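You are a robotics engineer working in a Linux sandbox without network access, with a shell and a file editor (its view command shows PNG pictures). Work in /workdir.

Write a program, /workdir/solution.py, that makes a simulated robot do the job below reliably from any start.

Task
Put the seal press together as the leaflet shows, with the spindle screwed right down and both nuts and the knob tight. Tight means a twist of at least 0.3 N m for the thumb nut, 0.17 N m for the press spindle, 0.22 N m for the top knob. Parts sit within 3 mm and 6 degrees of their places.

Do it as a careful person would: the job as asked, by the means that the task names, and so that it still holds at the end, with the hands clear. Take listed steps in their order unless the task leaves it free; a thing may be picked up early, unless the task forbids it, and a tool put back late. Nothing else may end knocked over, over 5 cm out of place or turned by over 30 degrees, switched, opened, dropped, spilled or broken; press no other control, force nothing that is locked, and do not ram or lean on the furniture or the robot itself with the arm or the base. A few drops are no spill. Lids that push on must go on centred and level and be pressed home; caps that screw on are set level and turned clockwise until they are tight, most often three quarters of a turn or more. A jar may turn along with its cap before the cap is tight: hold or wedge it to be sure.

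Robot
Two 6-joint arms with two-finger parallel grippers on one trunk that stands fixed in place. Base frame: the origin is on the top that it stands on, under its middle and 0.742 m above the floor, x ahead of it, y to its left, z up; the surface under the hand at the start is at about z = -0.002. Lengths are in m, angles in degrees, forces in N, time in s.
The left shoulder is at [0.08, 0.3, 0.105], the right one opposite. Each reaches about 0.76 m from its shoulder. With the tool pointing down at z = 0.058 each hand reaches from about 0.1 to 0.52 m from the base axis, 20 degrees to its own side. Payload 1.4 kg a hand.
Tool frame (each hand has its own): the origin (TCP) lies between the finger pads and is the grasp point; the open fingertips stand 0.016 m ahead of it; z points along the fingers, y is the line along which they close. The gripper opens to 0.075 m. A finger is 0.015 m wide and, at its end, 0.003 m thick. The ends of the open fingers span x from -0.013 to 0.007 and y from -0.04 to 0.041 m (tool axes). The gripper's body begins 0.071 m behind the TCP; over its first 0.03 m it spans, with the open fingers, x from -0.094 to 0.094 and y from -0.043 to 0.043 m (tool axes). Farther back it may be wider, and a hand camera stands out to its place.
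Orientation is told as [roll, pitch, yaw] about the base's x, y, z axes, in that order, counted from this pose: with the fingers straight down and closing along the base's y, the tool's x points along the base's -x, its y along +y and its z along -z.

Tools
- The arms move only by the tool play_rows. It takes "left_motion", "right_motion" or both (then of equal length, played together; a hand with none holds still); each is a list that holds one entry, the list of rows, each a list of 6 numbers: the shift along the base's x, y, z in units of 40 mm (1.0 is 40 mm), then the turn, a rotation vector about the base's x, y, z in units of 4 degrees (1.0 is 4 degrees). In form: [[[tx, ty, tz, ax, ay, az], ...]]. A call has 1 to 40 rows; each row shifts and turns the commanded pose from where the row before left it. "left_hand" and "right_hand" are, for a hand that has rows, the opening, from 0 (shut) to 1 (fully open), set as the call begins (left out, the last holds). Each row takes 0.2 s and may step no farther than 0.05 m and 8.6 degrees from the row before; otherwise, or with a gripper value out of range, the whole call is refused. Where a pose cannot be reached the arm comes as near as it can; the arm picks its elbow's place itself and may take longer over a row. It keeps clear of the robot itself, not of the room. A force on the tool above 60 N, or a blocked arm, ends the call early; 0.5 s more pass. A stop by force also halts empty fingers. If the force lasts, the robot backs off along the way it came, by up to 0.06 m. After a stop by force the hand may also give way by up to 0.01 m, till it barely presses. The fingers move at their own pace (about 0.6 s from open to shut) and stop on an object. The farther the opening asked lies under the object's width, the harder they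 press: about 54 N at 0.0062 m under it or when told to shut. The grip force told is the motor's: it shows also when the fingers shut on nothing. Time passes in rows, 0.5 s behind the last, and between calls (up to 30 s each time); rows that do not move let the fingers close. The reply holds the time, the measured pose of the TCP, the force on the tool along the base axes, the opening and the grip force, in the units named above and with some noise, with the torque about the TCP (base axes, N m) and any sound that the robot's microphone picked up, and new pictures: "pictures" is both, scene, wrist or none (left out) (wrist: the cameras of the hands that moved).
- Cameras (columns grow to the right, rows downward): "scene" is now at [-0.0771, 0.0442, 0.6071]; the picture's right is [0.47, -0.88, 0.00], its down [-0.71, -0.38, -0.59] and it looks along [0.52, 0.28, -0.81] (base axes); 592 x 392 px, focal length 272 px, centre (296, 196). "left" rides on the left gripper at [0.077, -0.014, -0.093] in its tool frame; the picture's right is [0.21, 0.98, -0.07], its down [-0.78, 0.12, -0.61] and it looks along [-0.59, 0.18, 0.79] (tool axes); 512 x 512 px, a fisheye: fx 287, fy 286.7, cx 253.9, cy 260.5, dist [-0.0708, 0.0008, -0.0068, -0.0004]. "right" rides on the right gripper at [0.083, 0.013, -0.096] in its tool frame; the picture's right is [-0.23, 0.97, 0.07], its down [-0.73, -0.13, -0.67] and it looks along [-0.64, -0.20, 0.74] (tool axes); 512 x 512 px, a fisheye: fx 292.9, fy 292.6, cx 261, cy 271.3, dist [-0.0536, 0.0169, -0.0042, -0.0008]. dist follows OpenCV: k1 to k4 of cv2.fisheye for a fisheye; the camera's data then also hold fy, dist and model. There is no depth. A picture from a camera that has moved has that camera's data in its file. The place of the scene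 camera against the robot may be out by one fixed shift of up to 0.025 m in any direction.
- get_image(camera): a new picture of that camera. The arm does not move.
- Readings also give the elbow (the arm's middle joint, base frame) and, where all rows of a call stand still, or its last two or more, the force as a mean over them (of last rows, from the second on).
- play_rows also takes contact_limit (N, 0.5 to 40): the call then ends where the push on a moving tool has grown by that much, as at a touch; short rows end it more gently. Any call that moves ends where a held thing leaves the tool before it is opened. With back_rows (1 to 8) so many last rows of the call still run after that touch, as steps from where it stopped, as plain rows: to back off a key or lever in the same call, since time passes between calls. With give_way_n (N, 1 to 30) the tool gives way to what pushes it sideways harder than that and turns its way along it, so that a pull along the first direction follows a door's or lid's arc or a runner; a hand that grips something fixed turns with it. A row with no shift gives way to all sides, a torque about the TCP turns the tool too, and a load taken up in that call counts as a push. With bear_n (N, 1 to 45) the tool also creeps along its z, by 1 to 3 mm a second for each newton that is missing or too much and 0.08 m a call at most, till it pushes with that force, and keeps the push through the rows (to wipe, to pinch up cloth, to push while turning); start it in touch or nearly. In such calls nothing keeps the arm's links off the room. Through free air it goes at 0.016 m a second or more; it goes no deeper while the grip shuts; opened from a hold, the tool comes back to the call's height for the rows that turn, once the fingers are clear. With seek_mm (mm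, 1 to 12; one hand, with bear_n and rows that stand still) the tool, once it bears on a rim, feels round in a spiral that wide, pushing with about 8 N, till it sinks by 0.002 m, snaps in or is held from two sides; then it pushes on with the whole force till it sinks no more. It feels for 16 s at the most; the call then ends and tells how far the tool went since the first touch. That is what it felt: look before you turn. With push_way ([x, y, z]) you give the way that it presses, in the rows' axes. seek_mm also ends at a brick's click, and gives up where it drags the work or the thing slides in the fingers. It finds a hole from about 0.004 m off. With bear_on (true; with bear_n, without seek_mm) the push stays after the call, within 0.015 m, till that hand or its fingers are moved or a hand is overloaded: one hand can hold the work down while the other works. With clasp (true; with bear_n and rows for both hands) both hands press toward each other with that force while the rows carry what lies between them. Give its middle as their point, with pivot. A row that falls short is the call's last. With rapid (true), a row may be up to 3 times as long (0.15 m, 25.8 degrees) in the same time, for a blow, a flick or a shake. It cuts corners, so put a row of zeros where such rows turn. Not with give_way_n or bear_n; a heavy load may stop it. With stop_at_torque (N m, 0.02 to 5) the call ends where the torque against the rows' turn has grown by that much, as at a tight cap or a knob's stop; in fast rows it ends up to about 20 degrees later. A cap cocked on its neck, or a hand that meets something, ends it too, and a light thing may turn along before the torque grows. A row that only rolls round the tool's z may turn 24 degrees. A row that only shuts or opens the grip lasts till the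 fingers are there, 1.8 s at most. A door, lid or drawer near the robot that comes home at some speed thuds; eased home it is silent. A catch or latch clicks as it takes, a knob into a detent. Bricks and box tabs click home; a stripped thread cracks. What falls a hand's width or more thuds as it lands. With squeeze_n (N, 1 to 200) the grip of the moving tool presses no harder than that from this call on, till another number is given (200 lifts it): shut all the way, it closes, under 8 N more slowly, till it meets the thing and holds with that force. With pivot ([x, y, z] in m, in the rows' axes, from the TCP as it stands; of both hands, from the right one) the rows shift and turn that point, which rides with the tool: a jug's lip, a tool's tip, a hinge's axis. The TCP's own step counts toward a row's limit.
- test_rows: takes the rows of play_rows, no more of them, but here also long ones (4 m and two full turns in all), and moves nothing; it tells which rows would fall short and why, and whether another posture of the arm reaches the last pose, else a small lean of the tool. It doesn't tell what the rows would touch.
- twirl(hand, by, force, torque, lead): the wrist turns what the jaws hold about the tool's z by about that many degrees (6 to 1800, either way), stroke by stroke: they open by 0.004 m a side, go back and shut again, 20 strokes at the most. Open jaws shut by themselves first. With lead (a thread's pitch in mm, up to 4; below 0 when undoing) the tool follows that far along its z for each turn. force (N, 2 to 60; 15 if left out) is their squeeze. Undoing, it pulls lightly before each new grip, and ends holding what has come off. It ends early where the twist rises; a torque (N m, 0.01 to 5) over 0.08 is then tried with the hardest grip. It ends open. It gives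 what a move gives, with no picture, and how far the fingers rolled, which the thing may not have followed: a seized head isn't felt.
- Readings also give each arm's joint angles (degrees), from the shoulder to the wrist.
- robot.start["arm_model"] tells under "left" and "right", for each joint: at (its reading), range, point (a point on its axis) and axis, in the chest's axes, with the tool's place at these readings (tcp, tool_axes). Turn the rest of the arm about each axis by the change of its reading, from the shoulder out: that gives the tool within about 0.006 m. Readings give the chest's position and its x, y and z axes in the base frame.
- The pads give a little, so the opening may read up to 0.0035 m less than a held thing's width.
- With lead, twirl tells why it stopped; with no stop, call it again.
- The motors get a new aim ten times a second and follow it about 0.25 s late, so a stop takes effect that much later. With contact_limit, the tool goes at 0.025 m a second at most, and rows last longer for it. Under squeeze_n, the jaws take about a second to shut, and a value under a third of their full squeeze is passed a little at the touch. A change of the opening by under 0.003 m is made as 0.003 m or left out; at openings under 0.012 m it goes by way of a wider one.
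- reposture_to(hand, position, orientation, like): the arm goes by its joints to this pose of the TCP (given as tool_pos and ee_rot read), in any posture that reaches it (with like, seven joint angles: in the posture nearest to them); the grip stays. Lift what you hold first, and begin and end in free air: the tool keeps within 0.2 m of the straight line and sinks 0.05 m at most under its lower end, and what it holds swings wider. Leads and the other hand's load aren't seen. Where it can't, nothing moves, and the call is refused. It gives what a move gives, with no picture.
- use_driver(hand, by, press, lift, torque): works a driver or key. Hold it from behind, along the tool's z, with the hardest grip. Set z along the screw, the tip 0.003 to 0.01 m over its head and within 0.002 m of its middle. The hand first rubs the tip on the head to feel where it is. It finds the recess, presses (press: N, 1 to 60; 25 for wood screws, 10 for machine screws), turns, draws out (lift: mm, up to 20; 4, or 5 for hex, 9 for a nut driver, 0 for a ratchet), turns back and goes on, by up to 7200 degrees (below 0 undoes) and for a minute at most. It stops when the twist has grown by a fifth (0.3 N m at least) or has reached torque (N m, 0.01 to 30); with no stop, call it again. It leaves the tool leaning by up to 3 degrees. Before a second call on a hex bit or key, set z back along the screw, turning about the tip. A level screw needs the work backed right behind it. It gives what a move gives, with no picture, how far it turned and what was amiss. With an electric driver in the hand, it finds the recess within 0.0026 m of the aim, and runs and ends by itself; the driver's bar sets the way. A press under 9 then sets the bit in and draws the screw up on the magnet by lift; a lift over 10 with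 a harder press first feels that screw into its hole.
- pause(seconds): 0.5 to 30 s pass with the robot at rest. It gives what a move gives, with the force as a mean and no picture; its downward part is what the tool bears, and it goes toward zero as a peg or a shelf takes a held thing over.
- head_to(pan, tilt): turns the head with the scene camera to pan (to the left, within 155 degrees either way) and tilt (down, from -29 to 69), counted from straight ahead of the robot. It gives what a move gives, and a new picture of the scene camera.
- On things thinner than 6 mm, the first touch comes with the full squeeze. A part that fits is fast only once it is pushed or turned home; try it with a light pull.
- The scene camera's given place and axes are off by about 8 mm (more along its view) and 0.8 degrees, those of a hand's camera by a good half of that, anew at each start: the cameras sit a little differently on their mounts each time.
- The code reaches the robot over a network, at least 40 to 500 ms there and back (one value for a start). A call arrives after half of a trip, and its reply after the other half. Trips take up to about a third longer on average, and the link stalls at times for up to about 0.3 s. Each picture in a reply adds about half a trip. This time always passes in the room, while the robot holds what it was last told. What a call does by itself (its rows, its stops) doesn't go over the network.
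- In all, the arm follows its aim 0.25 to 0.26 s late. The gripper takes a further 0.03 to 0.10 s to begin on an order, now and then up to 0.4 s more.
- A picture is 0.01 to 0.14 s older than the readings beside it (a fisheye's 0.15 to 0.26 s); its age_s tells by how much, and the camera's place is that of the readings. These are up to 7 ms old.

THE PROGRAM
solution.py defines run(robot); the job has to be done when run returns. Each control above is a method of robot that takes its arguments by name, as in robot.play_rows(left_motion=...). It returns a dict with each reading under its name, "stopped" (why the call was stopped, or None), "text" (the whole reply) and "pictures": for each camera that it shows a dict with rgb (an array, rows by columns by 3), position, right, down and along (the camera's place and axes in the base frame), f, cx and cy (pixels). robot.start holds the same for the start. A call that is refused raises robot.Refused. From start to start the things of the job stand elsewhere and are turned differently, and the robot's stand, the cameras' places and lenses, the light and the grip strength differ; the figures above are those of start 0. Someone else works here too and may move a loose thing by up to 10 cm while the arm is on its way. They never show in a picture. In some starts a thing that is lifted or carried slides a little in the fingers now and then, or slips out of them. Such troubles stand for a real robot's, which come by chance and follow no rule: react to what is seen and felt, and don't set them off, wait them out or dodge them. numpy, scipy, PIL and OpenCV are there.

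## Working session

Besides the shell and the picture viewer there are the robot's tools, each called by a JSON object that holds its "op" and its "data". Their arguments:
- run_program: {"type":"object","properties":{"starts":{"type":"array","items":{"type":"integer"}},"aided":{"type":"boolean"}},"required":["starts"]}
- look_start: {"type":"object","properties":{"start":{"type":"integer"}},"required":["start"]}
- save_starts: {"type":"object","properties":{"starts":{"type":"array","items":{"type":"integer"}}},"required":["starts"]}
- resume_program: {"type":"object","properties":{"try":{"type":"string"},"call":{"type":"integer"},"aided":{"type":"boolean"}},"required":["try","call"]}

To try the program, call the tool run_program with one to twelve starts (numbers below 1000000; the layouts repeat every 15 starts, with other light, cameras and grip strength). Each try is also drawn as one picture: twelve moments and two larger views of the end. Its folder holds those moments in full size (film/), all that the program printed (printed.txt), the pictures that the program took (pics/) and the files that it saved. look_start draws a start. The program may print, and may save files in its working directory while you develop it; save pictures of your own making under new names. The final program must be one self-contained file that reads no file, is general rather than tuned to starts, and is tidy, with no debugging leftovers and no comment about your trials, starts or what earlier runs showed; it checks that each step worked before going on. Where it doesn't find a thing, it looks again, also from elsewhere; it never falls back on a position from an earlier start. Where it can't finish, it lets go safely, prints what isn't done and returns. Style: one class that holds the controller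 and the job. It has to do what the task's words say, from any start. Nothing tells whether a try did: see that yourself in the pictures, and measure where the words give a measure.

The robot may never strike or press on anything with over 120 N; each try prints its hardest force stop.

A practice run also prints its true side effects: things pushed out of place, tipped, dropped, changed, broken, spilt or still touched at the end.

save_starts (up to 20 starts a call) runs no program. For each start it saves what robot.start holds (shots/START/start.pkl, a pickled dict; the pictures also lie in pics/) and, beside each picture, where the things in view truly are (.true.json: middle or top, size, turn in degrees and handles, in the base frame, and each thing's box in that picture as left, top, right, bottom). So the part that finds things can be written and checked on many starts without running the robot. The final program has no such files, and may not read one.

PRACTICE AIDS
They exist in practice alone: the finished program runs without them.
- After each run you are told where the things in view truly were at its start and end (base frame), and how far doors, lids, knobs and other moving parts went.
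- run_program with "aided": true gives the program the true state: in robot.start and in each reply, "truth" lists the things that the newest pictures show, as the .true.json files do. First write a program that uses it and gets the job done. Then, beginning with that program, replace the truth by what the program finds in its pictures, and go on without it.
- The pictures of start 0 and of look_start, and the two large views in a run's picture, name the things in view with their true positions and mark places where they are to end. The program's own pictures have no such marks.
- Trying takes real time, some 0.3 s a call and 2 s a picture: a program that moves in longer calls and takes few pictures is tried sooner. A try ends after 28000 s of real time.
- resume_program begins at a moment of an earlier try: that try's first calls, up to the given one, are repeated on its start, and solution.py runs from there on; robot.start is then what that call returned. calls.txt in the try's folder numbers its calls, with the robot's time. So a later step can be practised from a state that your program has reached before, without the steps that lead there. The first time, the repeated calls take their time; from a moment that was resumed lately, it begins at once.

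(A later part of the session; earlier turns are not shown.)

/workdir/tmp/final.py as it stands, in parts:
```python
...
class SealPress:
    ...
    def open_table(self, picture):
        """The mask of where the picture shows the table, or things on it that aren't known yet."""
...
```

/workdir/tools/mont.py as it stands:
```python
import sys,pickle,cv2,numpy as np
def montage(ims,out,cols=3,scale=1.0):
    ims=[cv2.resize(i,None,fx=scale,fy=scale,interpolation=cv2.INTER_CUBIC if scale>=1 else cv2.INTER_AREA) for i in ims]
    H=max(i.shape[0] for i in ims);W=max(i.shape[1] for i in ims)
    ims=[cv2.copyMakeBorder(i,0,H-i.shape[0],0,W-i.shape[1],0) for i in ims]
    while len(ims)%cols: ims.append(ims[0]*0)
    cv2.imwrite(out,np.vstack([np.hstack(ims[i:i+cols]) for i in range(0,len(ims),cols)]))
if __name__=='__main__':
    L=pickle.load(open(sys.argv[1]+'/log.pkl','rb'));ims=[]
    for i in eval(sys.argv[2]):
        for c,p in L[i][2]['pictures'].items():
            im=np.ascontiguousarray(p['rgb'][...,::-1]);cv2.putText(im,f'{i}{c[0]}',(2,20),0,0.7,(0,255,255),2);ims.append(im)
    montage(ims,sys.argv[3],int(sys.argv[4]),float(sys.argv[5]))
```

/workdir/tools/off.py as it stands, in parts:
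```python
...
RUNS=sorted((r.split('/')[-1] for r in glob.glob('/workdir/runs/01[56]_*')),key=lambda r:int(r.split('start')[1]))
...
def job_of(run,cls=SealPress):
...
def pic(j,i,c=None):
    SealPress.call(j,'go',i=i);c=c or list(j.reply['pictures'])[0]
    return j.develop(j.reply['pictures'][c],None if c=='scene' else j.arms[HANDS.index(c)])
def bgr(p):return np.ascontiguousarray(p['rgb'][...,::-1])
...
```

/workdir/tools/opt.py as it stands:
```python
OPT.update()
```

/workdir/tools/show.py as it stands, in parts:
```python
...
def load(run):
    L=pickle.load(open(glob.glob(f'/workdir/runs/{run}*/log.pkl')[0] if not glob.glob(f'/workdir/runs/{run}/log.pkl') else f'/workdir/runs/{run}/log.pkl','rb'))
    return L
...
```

View /workdir/tmp/a0.png

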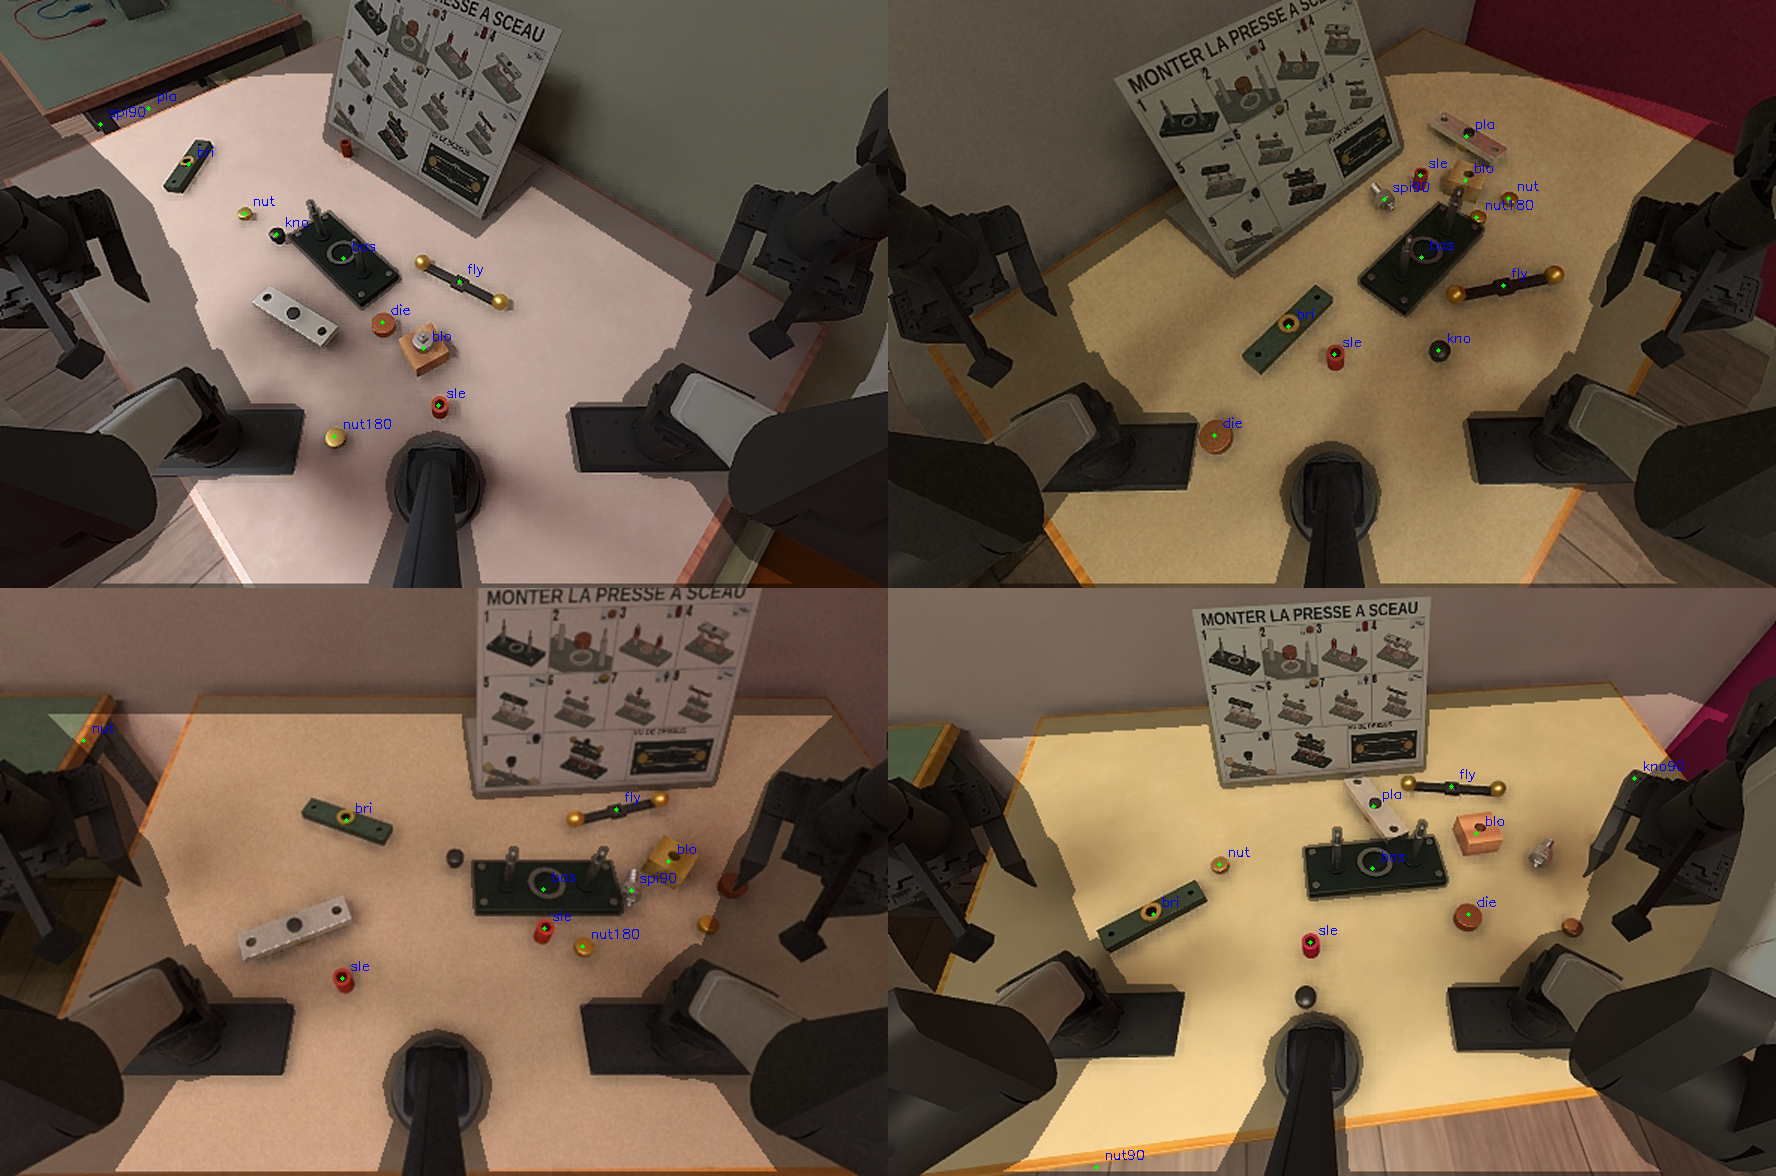

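View /workdir/tmp/a2.png

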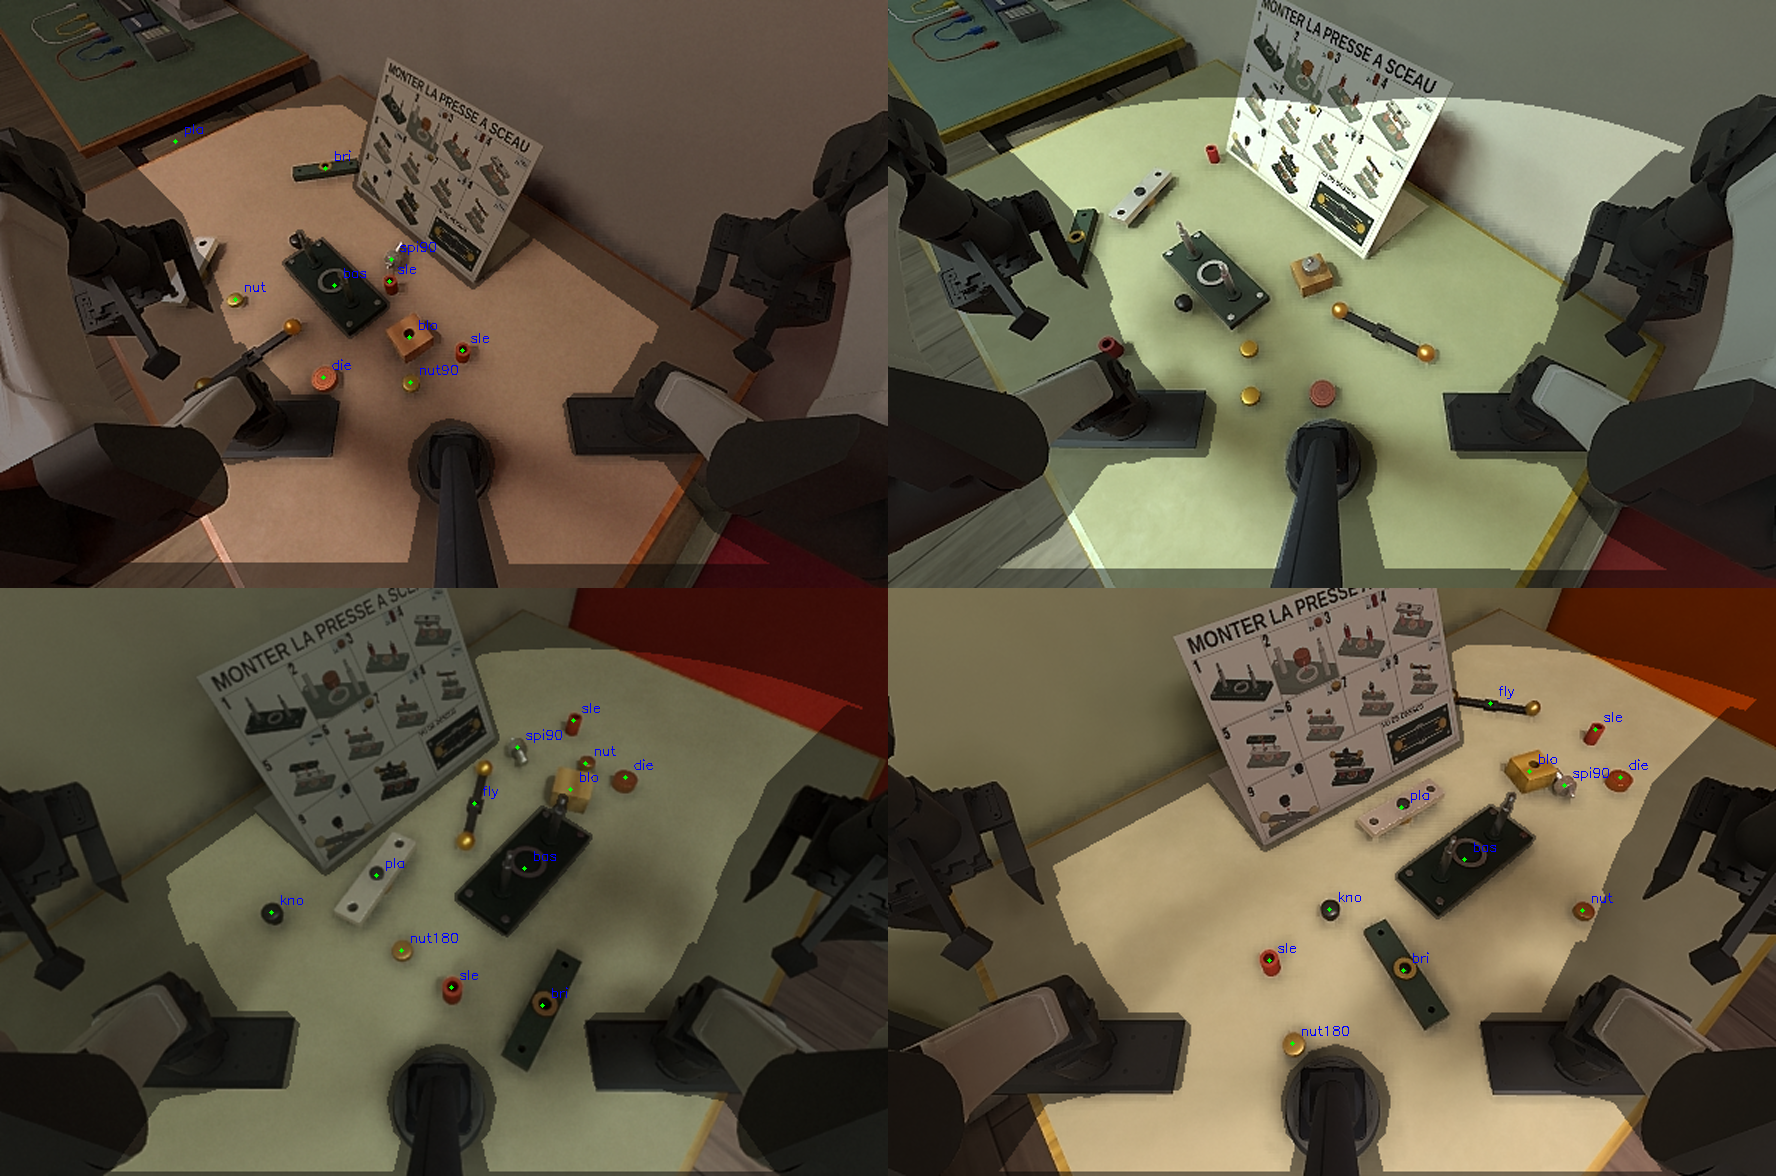

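```bash
cd /workdir/tools; cat c1.py c2.py; cat > g1.py <<'E'
from off import *
ims=[]
for run in [RUNS[i] for i in (0,2,8,9)]:
    j,L,T=job_of(run)
    for i in (12,13,18,19):
        p=pic(j,i,'scene');im=bgr(p);m=j.open_table(p);im[m==0]=im[m==0]*.6;ims.append(im)
montage(ims,'/workdir/tmp/a.png',4,.8)
E
python3 g1.py
```

```text
from off import *
out={};S=[]
def paints_of(j,t,p):
    F=inverse(j.camera(p));sh=j.solids([t]);ar=j.solids(o for o in j.things if o is not t)
    m=blot(np.zeros_like(p['free']),p,sh,F,2,1)&p['free'];v,u=np.nonzero(m)
    if len(v)<10:return
    C=j.camera(p);d,w=cast(sh+ar,C[:3,3],sight_lines(p,np.c_[u,v])@C[:3,:3].T)
    ring=(blot(np.zeros_like(m),p,sh,F,14,1)&p['free'])>blot(np.zeros_like(m),p,sh+ar,F,6,1)
    if ring.sum()<20:return
    g=np.median(p['light'][ring],0);names=np.array([q.paint for q in sh]+['']*(len(ar)+1))[w]
    for n in set(names)-{''}:
        mm=np.zeros_like(m);mm[v[names==n],u[names==n]]=1;e=cv2.erode(mm,cv2.getStructuringElement(cv2.MORPH_CROSS,(3,3)))
        c=p['light'][(e if e.sum()>3 else mm)>0];yield t.kind,n,c[np.random.default_rng(0).integers(0,len(c),30)],g
for run in RUNS:
    j,L,T=calibrated(run);ok=0
    for i,(n,k,r) in list(enumerate(L))*2:
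        for c in r['pictures']:
            p=pic(j,i,c)
            for a in j.arms:
                if a is not p['arm']:blot(p['free'],p,[q for l,sh in LIMBS.items() for q in moved(sh,j.links(a,a.joints,j.mean)[l])],inverse(j.camera(p)))
            for t in sorted(j.things,key=lambda t:t.kind in ROUND):
                if j.sight(t,p):
                    ok+=1;S+=[(run,c,*x) for x in paints_of(j,t,p)]
        if i==len(L)-1:break
    j.robot=j.reply=None;out[run]=j.__dict__;B=j.place(j.base)
    print(run,B[:3,3].round(4)*1000,round(heading(B[:,0])/DEG,1),ok,[(j.mean[a.offset]/DEG).round(1) for a in j.arms],flush=True)
pickle.dump(out,open('../tmp/cal.pkl','wb'));pickle.dump(S,open('../tmp/paints.pkl','wb'))
from sol import *
from mont import montage
S=pickle.load(open('../tmp/paints.pkl','rb'))
def tints(c,g):
    r,gr,b=np.moveaxis(np.log(c/g.mean(-1,keepdims=True)+.03),-1,0);return np.stack([r-gr,gr-b,(r+gr+b)/3],-1)
G={}
for run,c,kind,paint,col,g in S:
    G.setdefault((kind,paint),[]).append(np.c_[tints(col,g),col/g.mean()]);G.setdefault(('table',''),[]).append(np.c_[tints(g[None],g),g[None]/g.mean()])
ims=[]
for k,v in sorted(G.items(),key=lambda kv:kv[0][::-1]):
    v=np.vstack(v);q=np.percentile(v[:,:3],[16,50,84],axis=0);print(k,len(v)//30,q[1].round(2),((q[2]-q[0])/2).round(2))
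    im=np.full((200,400,3),255,np.uint8)
    for o in(0,200):cv2.line(im,(o+60,0),(o+60,200),(200,200,200));cv2.line(im,(o,140-o//200*90),(o+200,140-o//200*90),(200,200,200))
    for a in v[::max(1,len(v)//3000)]:
        c=tuple(np.clip(170*a[:2:-1]**.45,0,255).tolist());cv2.circle(im,(int(60+a[0]*45),int(140-a[1]*45)),1,c,-1);cv2.circle(im,(int(260+a[0]*45),int(50-a[2]*40)),1,c,-1)
    cv2.putText(im,' '.join(k),(2,14),0,.5,(0,0,0));ims.append(im)
montage(ims,'/workdir/tmp/a.png',4)
```

View /workdir/tmp/a.png

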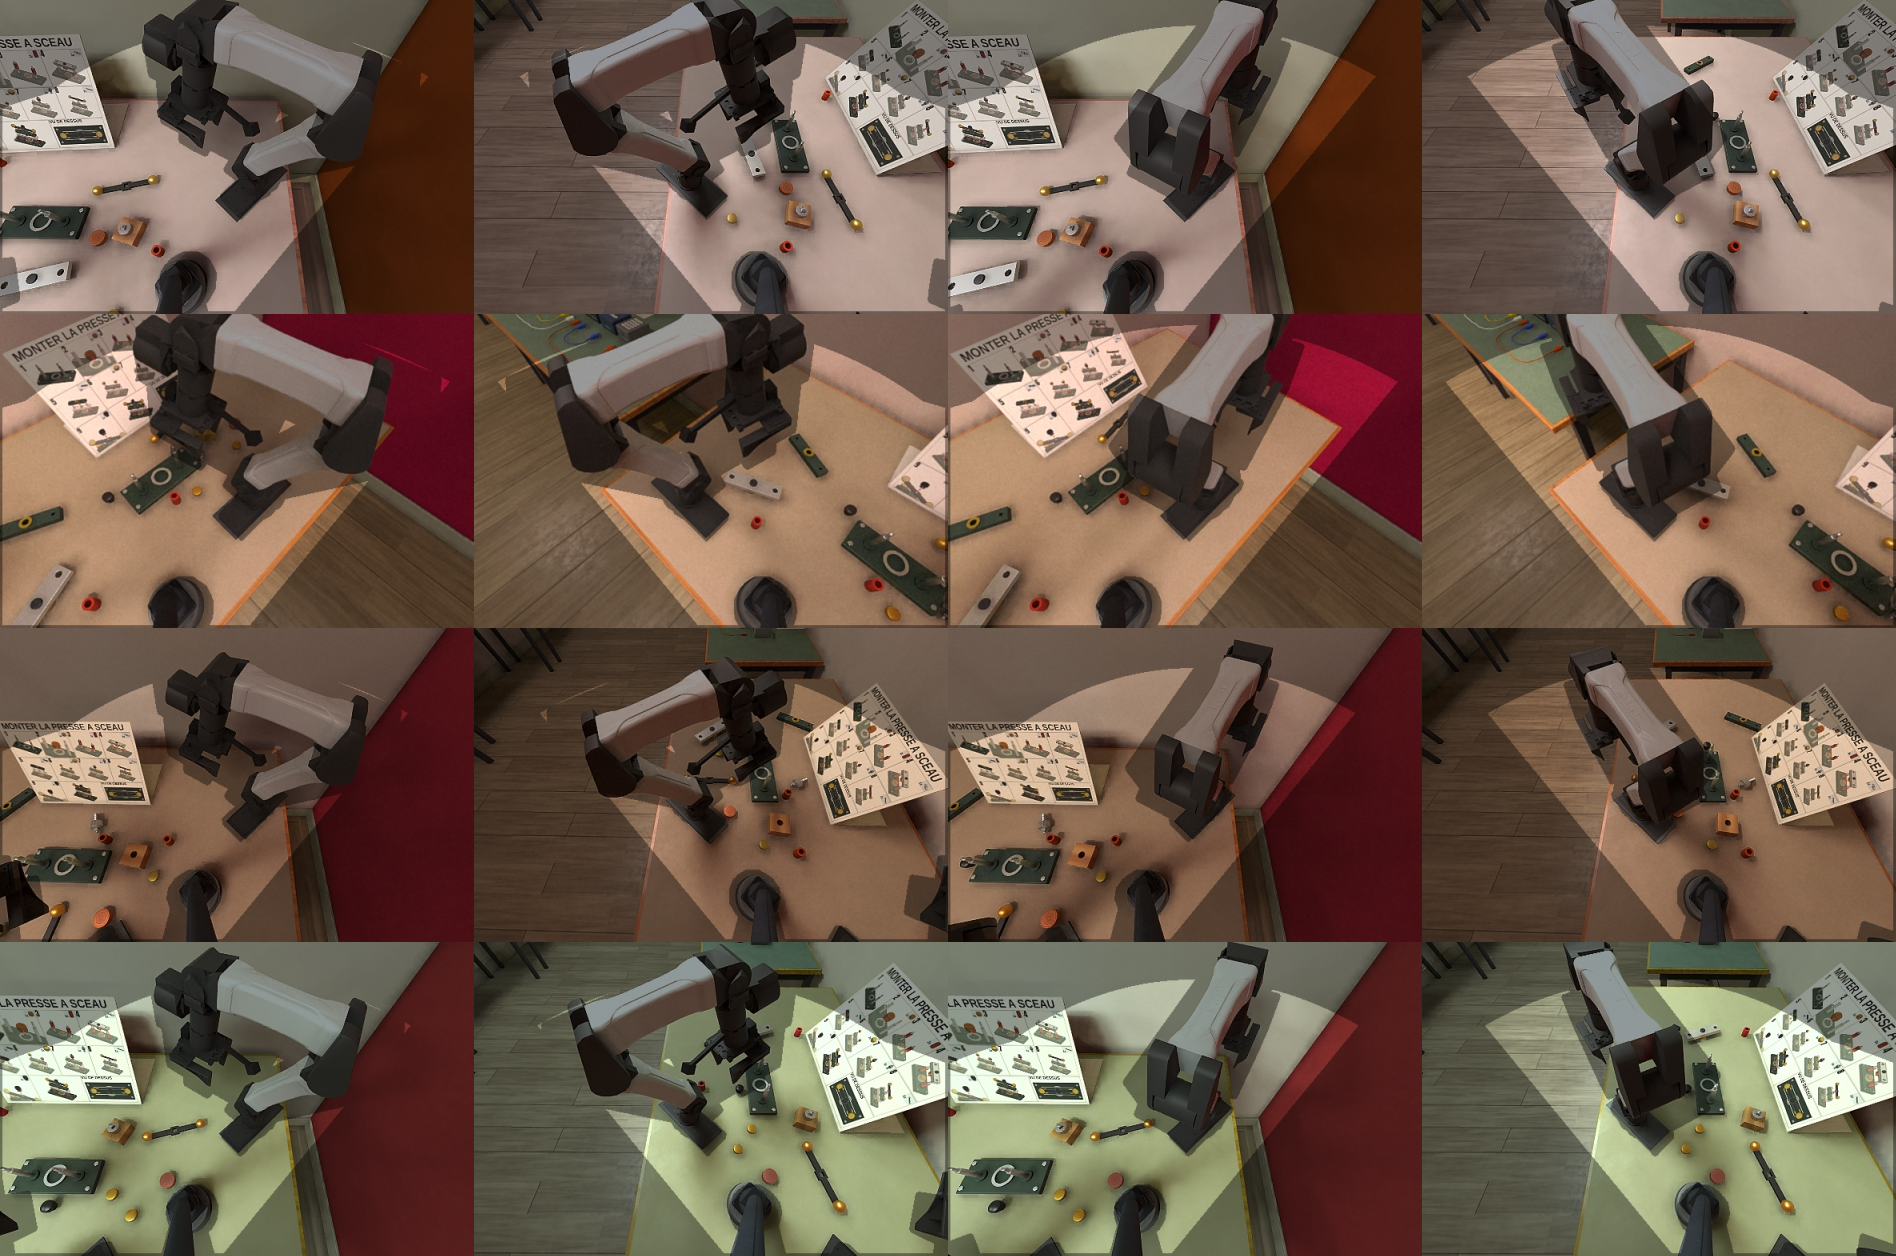

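```bash
cd /workdir/tools; cat > c3.py <<'E'
from sol import *
S=pickle.load(open('../tmp/paints.pkl','rb'))
for al in (0,.5,.75,1):
  def tints(c,g):
    ref=g.mean(-1,keepdims=True)**(1-al)*g**al
    r,gr,b=np.moveaxis(np.log(c/ref+.03),-1,0);return np.stack([r-gr,gr-b,(r+gr+b)/3],-1)
  G={}
  for run,c,kind,paint,col,g in S:
    G.setdefault((kind,paint),[]).append(tints(col,g));G.setdefault(('table',''),[]).append(tints(g[None],g))
  print('--',al)
  for k,v in sorted(G.items(),key=lambda kv:kv[0][::-1]):
    if k[1]=='hole' and al!=.75:continue
    v=np.vstack(v);q=np.percentile(v[:,:3],[5,50,95],axis=0);print(*k,len(v)//30,q[1].round(2),((q[2]-q[0])/3.3).round(2),end=' | ')
  print()
E
python3 c3.py
```

```text
-- 0
table  86 [ 0.34  0.61 -0.04] [0.17 0.25 0.04] | fly arm black 152 [ 0.21  0.24 -2.42] [0.19 0.15 0.45] | knob black 100 [ 0.22  0.24 -2.36] [0.15 0.15 0.59] | plate black 123 [ 0.23  0.22 -1.99] [0.2  0.13 0.45] | bridge brass 124 [ 0.56  1.44 -1.01] [0.19 0.4  0.53] | fly arm brass 152 [ 0.7   1.61 -1.26] [0.28 0.43 0.69] | nut brass 151 [ 0.69  1.52 -1.06] [0.26 0.45 0.59] | plate brass 121 [ 0.56  0.96 -1.39] [0.18 0.46 0.49] | die copper 100 [ 1.31  0.93 -1.34] [0.23 0.31 0.55] | base green 165 [-0.12  0.39 -2.33] [0.19 0.15 0.37] | bridge green 137 [-0.1   0.49 -2.08] [0.19 0.14 0.41] | sleeve red 240 [ 2.08  0.43 -1.86] [0.41 0.37 0.46] | spindle square 47 [ 0.15  0.19 -0.44] [0.16 0.16 0.59] | base steel 165 [ 0.16  0.33 -1.15] [0.18 0.16 0.84] | plate steel 134 [0.27 0.36 0.01] [0.19 0.17 0.4 ] | spindle steel 47 [ 0.37  0.45 -1.09] [0.23 0.28 0.58] | block wood 119 [ 0.8   1.03 -1.  ] [0.19 0.27 0.63] | 
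-- 0.5
table  86 [ 0.17  0.3  -0.01] [0.09 0.13 0.02] | fly arm black 152 [ 0.1   0.07 -2.41] [0.15 0.14 0.46] | knob black 100 [ 0.11  0.06 -2.34] [0.12 0.18 0.6 ] | plate black 123 [ 0.07 -0.02 -1.96] [0.17 0.15 0.45] | bridge brass 124 [ 0.4   1.16 -0.99] [0.16 0.35 0.55] | fly arm brass 152 [ 0.55  1.43 -1.26] [0.26 0.44 0.71] | nut brass 151 [ 0.55  1.35 -1.04] [0.24 0.46 0.61] | plate brass 121 [ 0.42  0.77 -1.38] [0.15 0.48 0.5 ] | die copper 100 [ 1.14  0.72 -1.33] [0.22 0.36 0.57] | base green 165 [-0.24  0.19 -2.31] [0.17 0.15 0.37] | bridge green 137 [-0.24  0.26 -2.05] [0.17 0.09 0.41] | sleeve red 240 [ 1.91  0.25 -1.86] [0.4  0.39 0.48] | spindle square 47 [ 0.03 -0.05 -0.43] [0.15 0.13 0.6 ] | base steel 165 [ 0.02  0.09 -1.11] [0.16 0.18 0.84] | plate steel 134 [0.08 0.03 0.04] [0.16 0.19 0.39] | spindle steel 47 [ 0.22  0.23 -1.06] [0.19 0.26 0.58] | block wood 119 [ 0.62  0.8  -0.98] [0.15 0.3  0.64] | 
-- 0.75
table  86 [0.09 0.15 0.01] [0.04 0.06 0.01] | fly arm black 152 [ 0.05 -0.   -2.4 ] [0.14 0.14 0.46] | knob black 100 [ 0.05 -0.03 -2.32] [0.11 0.2  0.61] | plate black 123 [ 0.01 -0.13 -1.95] [0.16 0.2  0.44] | bridge brass 124 [ 0.32  1.02 -0.98] [0.17 0.33 0.55] | fly arm brass 152 [ 0.47  1.32 -1.26] [0.27 0.45 0.72] | nut brass 151 [ 0.48  1.26 -1.04] [0.24 0.48 0.61] | plate brass 121 [ 0.34  0.67 -1.37] [0.15 0.52 0.51] | die copper 100 [ 1.07  0.59 -1.32] [0.21 0.39 0.58] | base green 165 [-0.29  0.11 -2.3 ] [0.17 0.18 0.38] | bridge green 137 [-0.3   0.14 -2.04] [0.17 0.11 0.42] | bridge hole 134 [ 0.13  0.23 -2.9 ] [0.25 0.3  0.54] | plate hole 133 [ 0.06 -0.01 -1.51] [0.11 0.19 0.65] | sleeve hole 238 [ 1.59  0.01 -2.74] [0.39 0.2  0.47] | sleeve red 240 [ 1.83  0.14 -1.86] [0.4  0.41 0.48] | spindle square 47 [-0.04 -0.13 -0.41] [0.16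 0.17 0.61] | base steel 165 [-0.06 -0.04 -1.09] [0.16 0.22 0.84] | plate steel 134 [ 0.   -0.11  0.06] [0.15 0.24 0.39] | spindle steel 47 [ 0.15  0.13 -1.04] [0.2  0.29 0.59] | block wood 119 [ 0.53  0.69 -0.96] [0.17 0.33 0.65] | 
-- 1
table  86 [0.   0.   0.03] [0. 0. 0.] | fly arm black 152 [ 0.01 -0.09 -2.38] [0.14 0.17 0.47] | knob black 100 [ 0.01 -0.15 -2.31] [0.12 0.24 0.61] | plate black 123 [-0.04 -0.25 -1.93] [0.16 0.24 0.45] | bridge brass 124 [ 0.24  0.89 -0.97] [0.2  0.32 0.56] | fly arm brass 152 [ 0.39  1.22 -1.26] [0.28 0.46 0.73] | nut brass 151 [ 0.41  1.17 -1.03] [0.25 0.5  0.62] | plate brass 121 [ 0.26  0.57 -1.35] [0.17 0.57 0.51] | die copper 100 [ 0.98  0.46 -1.31] [0.22 0.42 0.59] | base green 165 [-0.33  0.02 -2.28] [0.18 0.22 0.38] | bridge green 137 [-0.35  0.01 -2.02] [0.18 0.15 0.42] | sleeve red 240 [ 1.74  0.02 -1.85] [0.4  0.44 0.49] | spindle square 47 [-0.12 -0.2  -0.39] [0.2  0.21 0.61] | base steel 165 [-0.13 -0.17 -1.07] [0.18 0.26 0.84] | plate steel 134 [-0.08 -0.26  0.08] [0.16 0.28 0.39] | spindle steel 47 [ 0.1   0.05 -1.02] [0.22 0.33 0.59] | block wood 119 [ 0.44  0.58 -0.94] [0.19 0.37 0.65] | 
```

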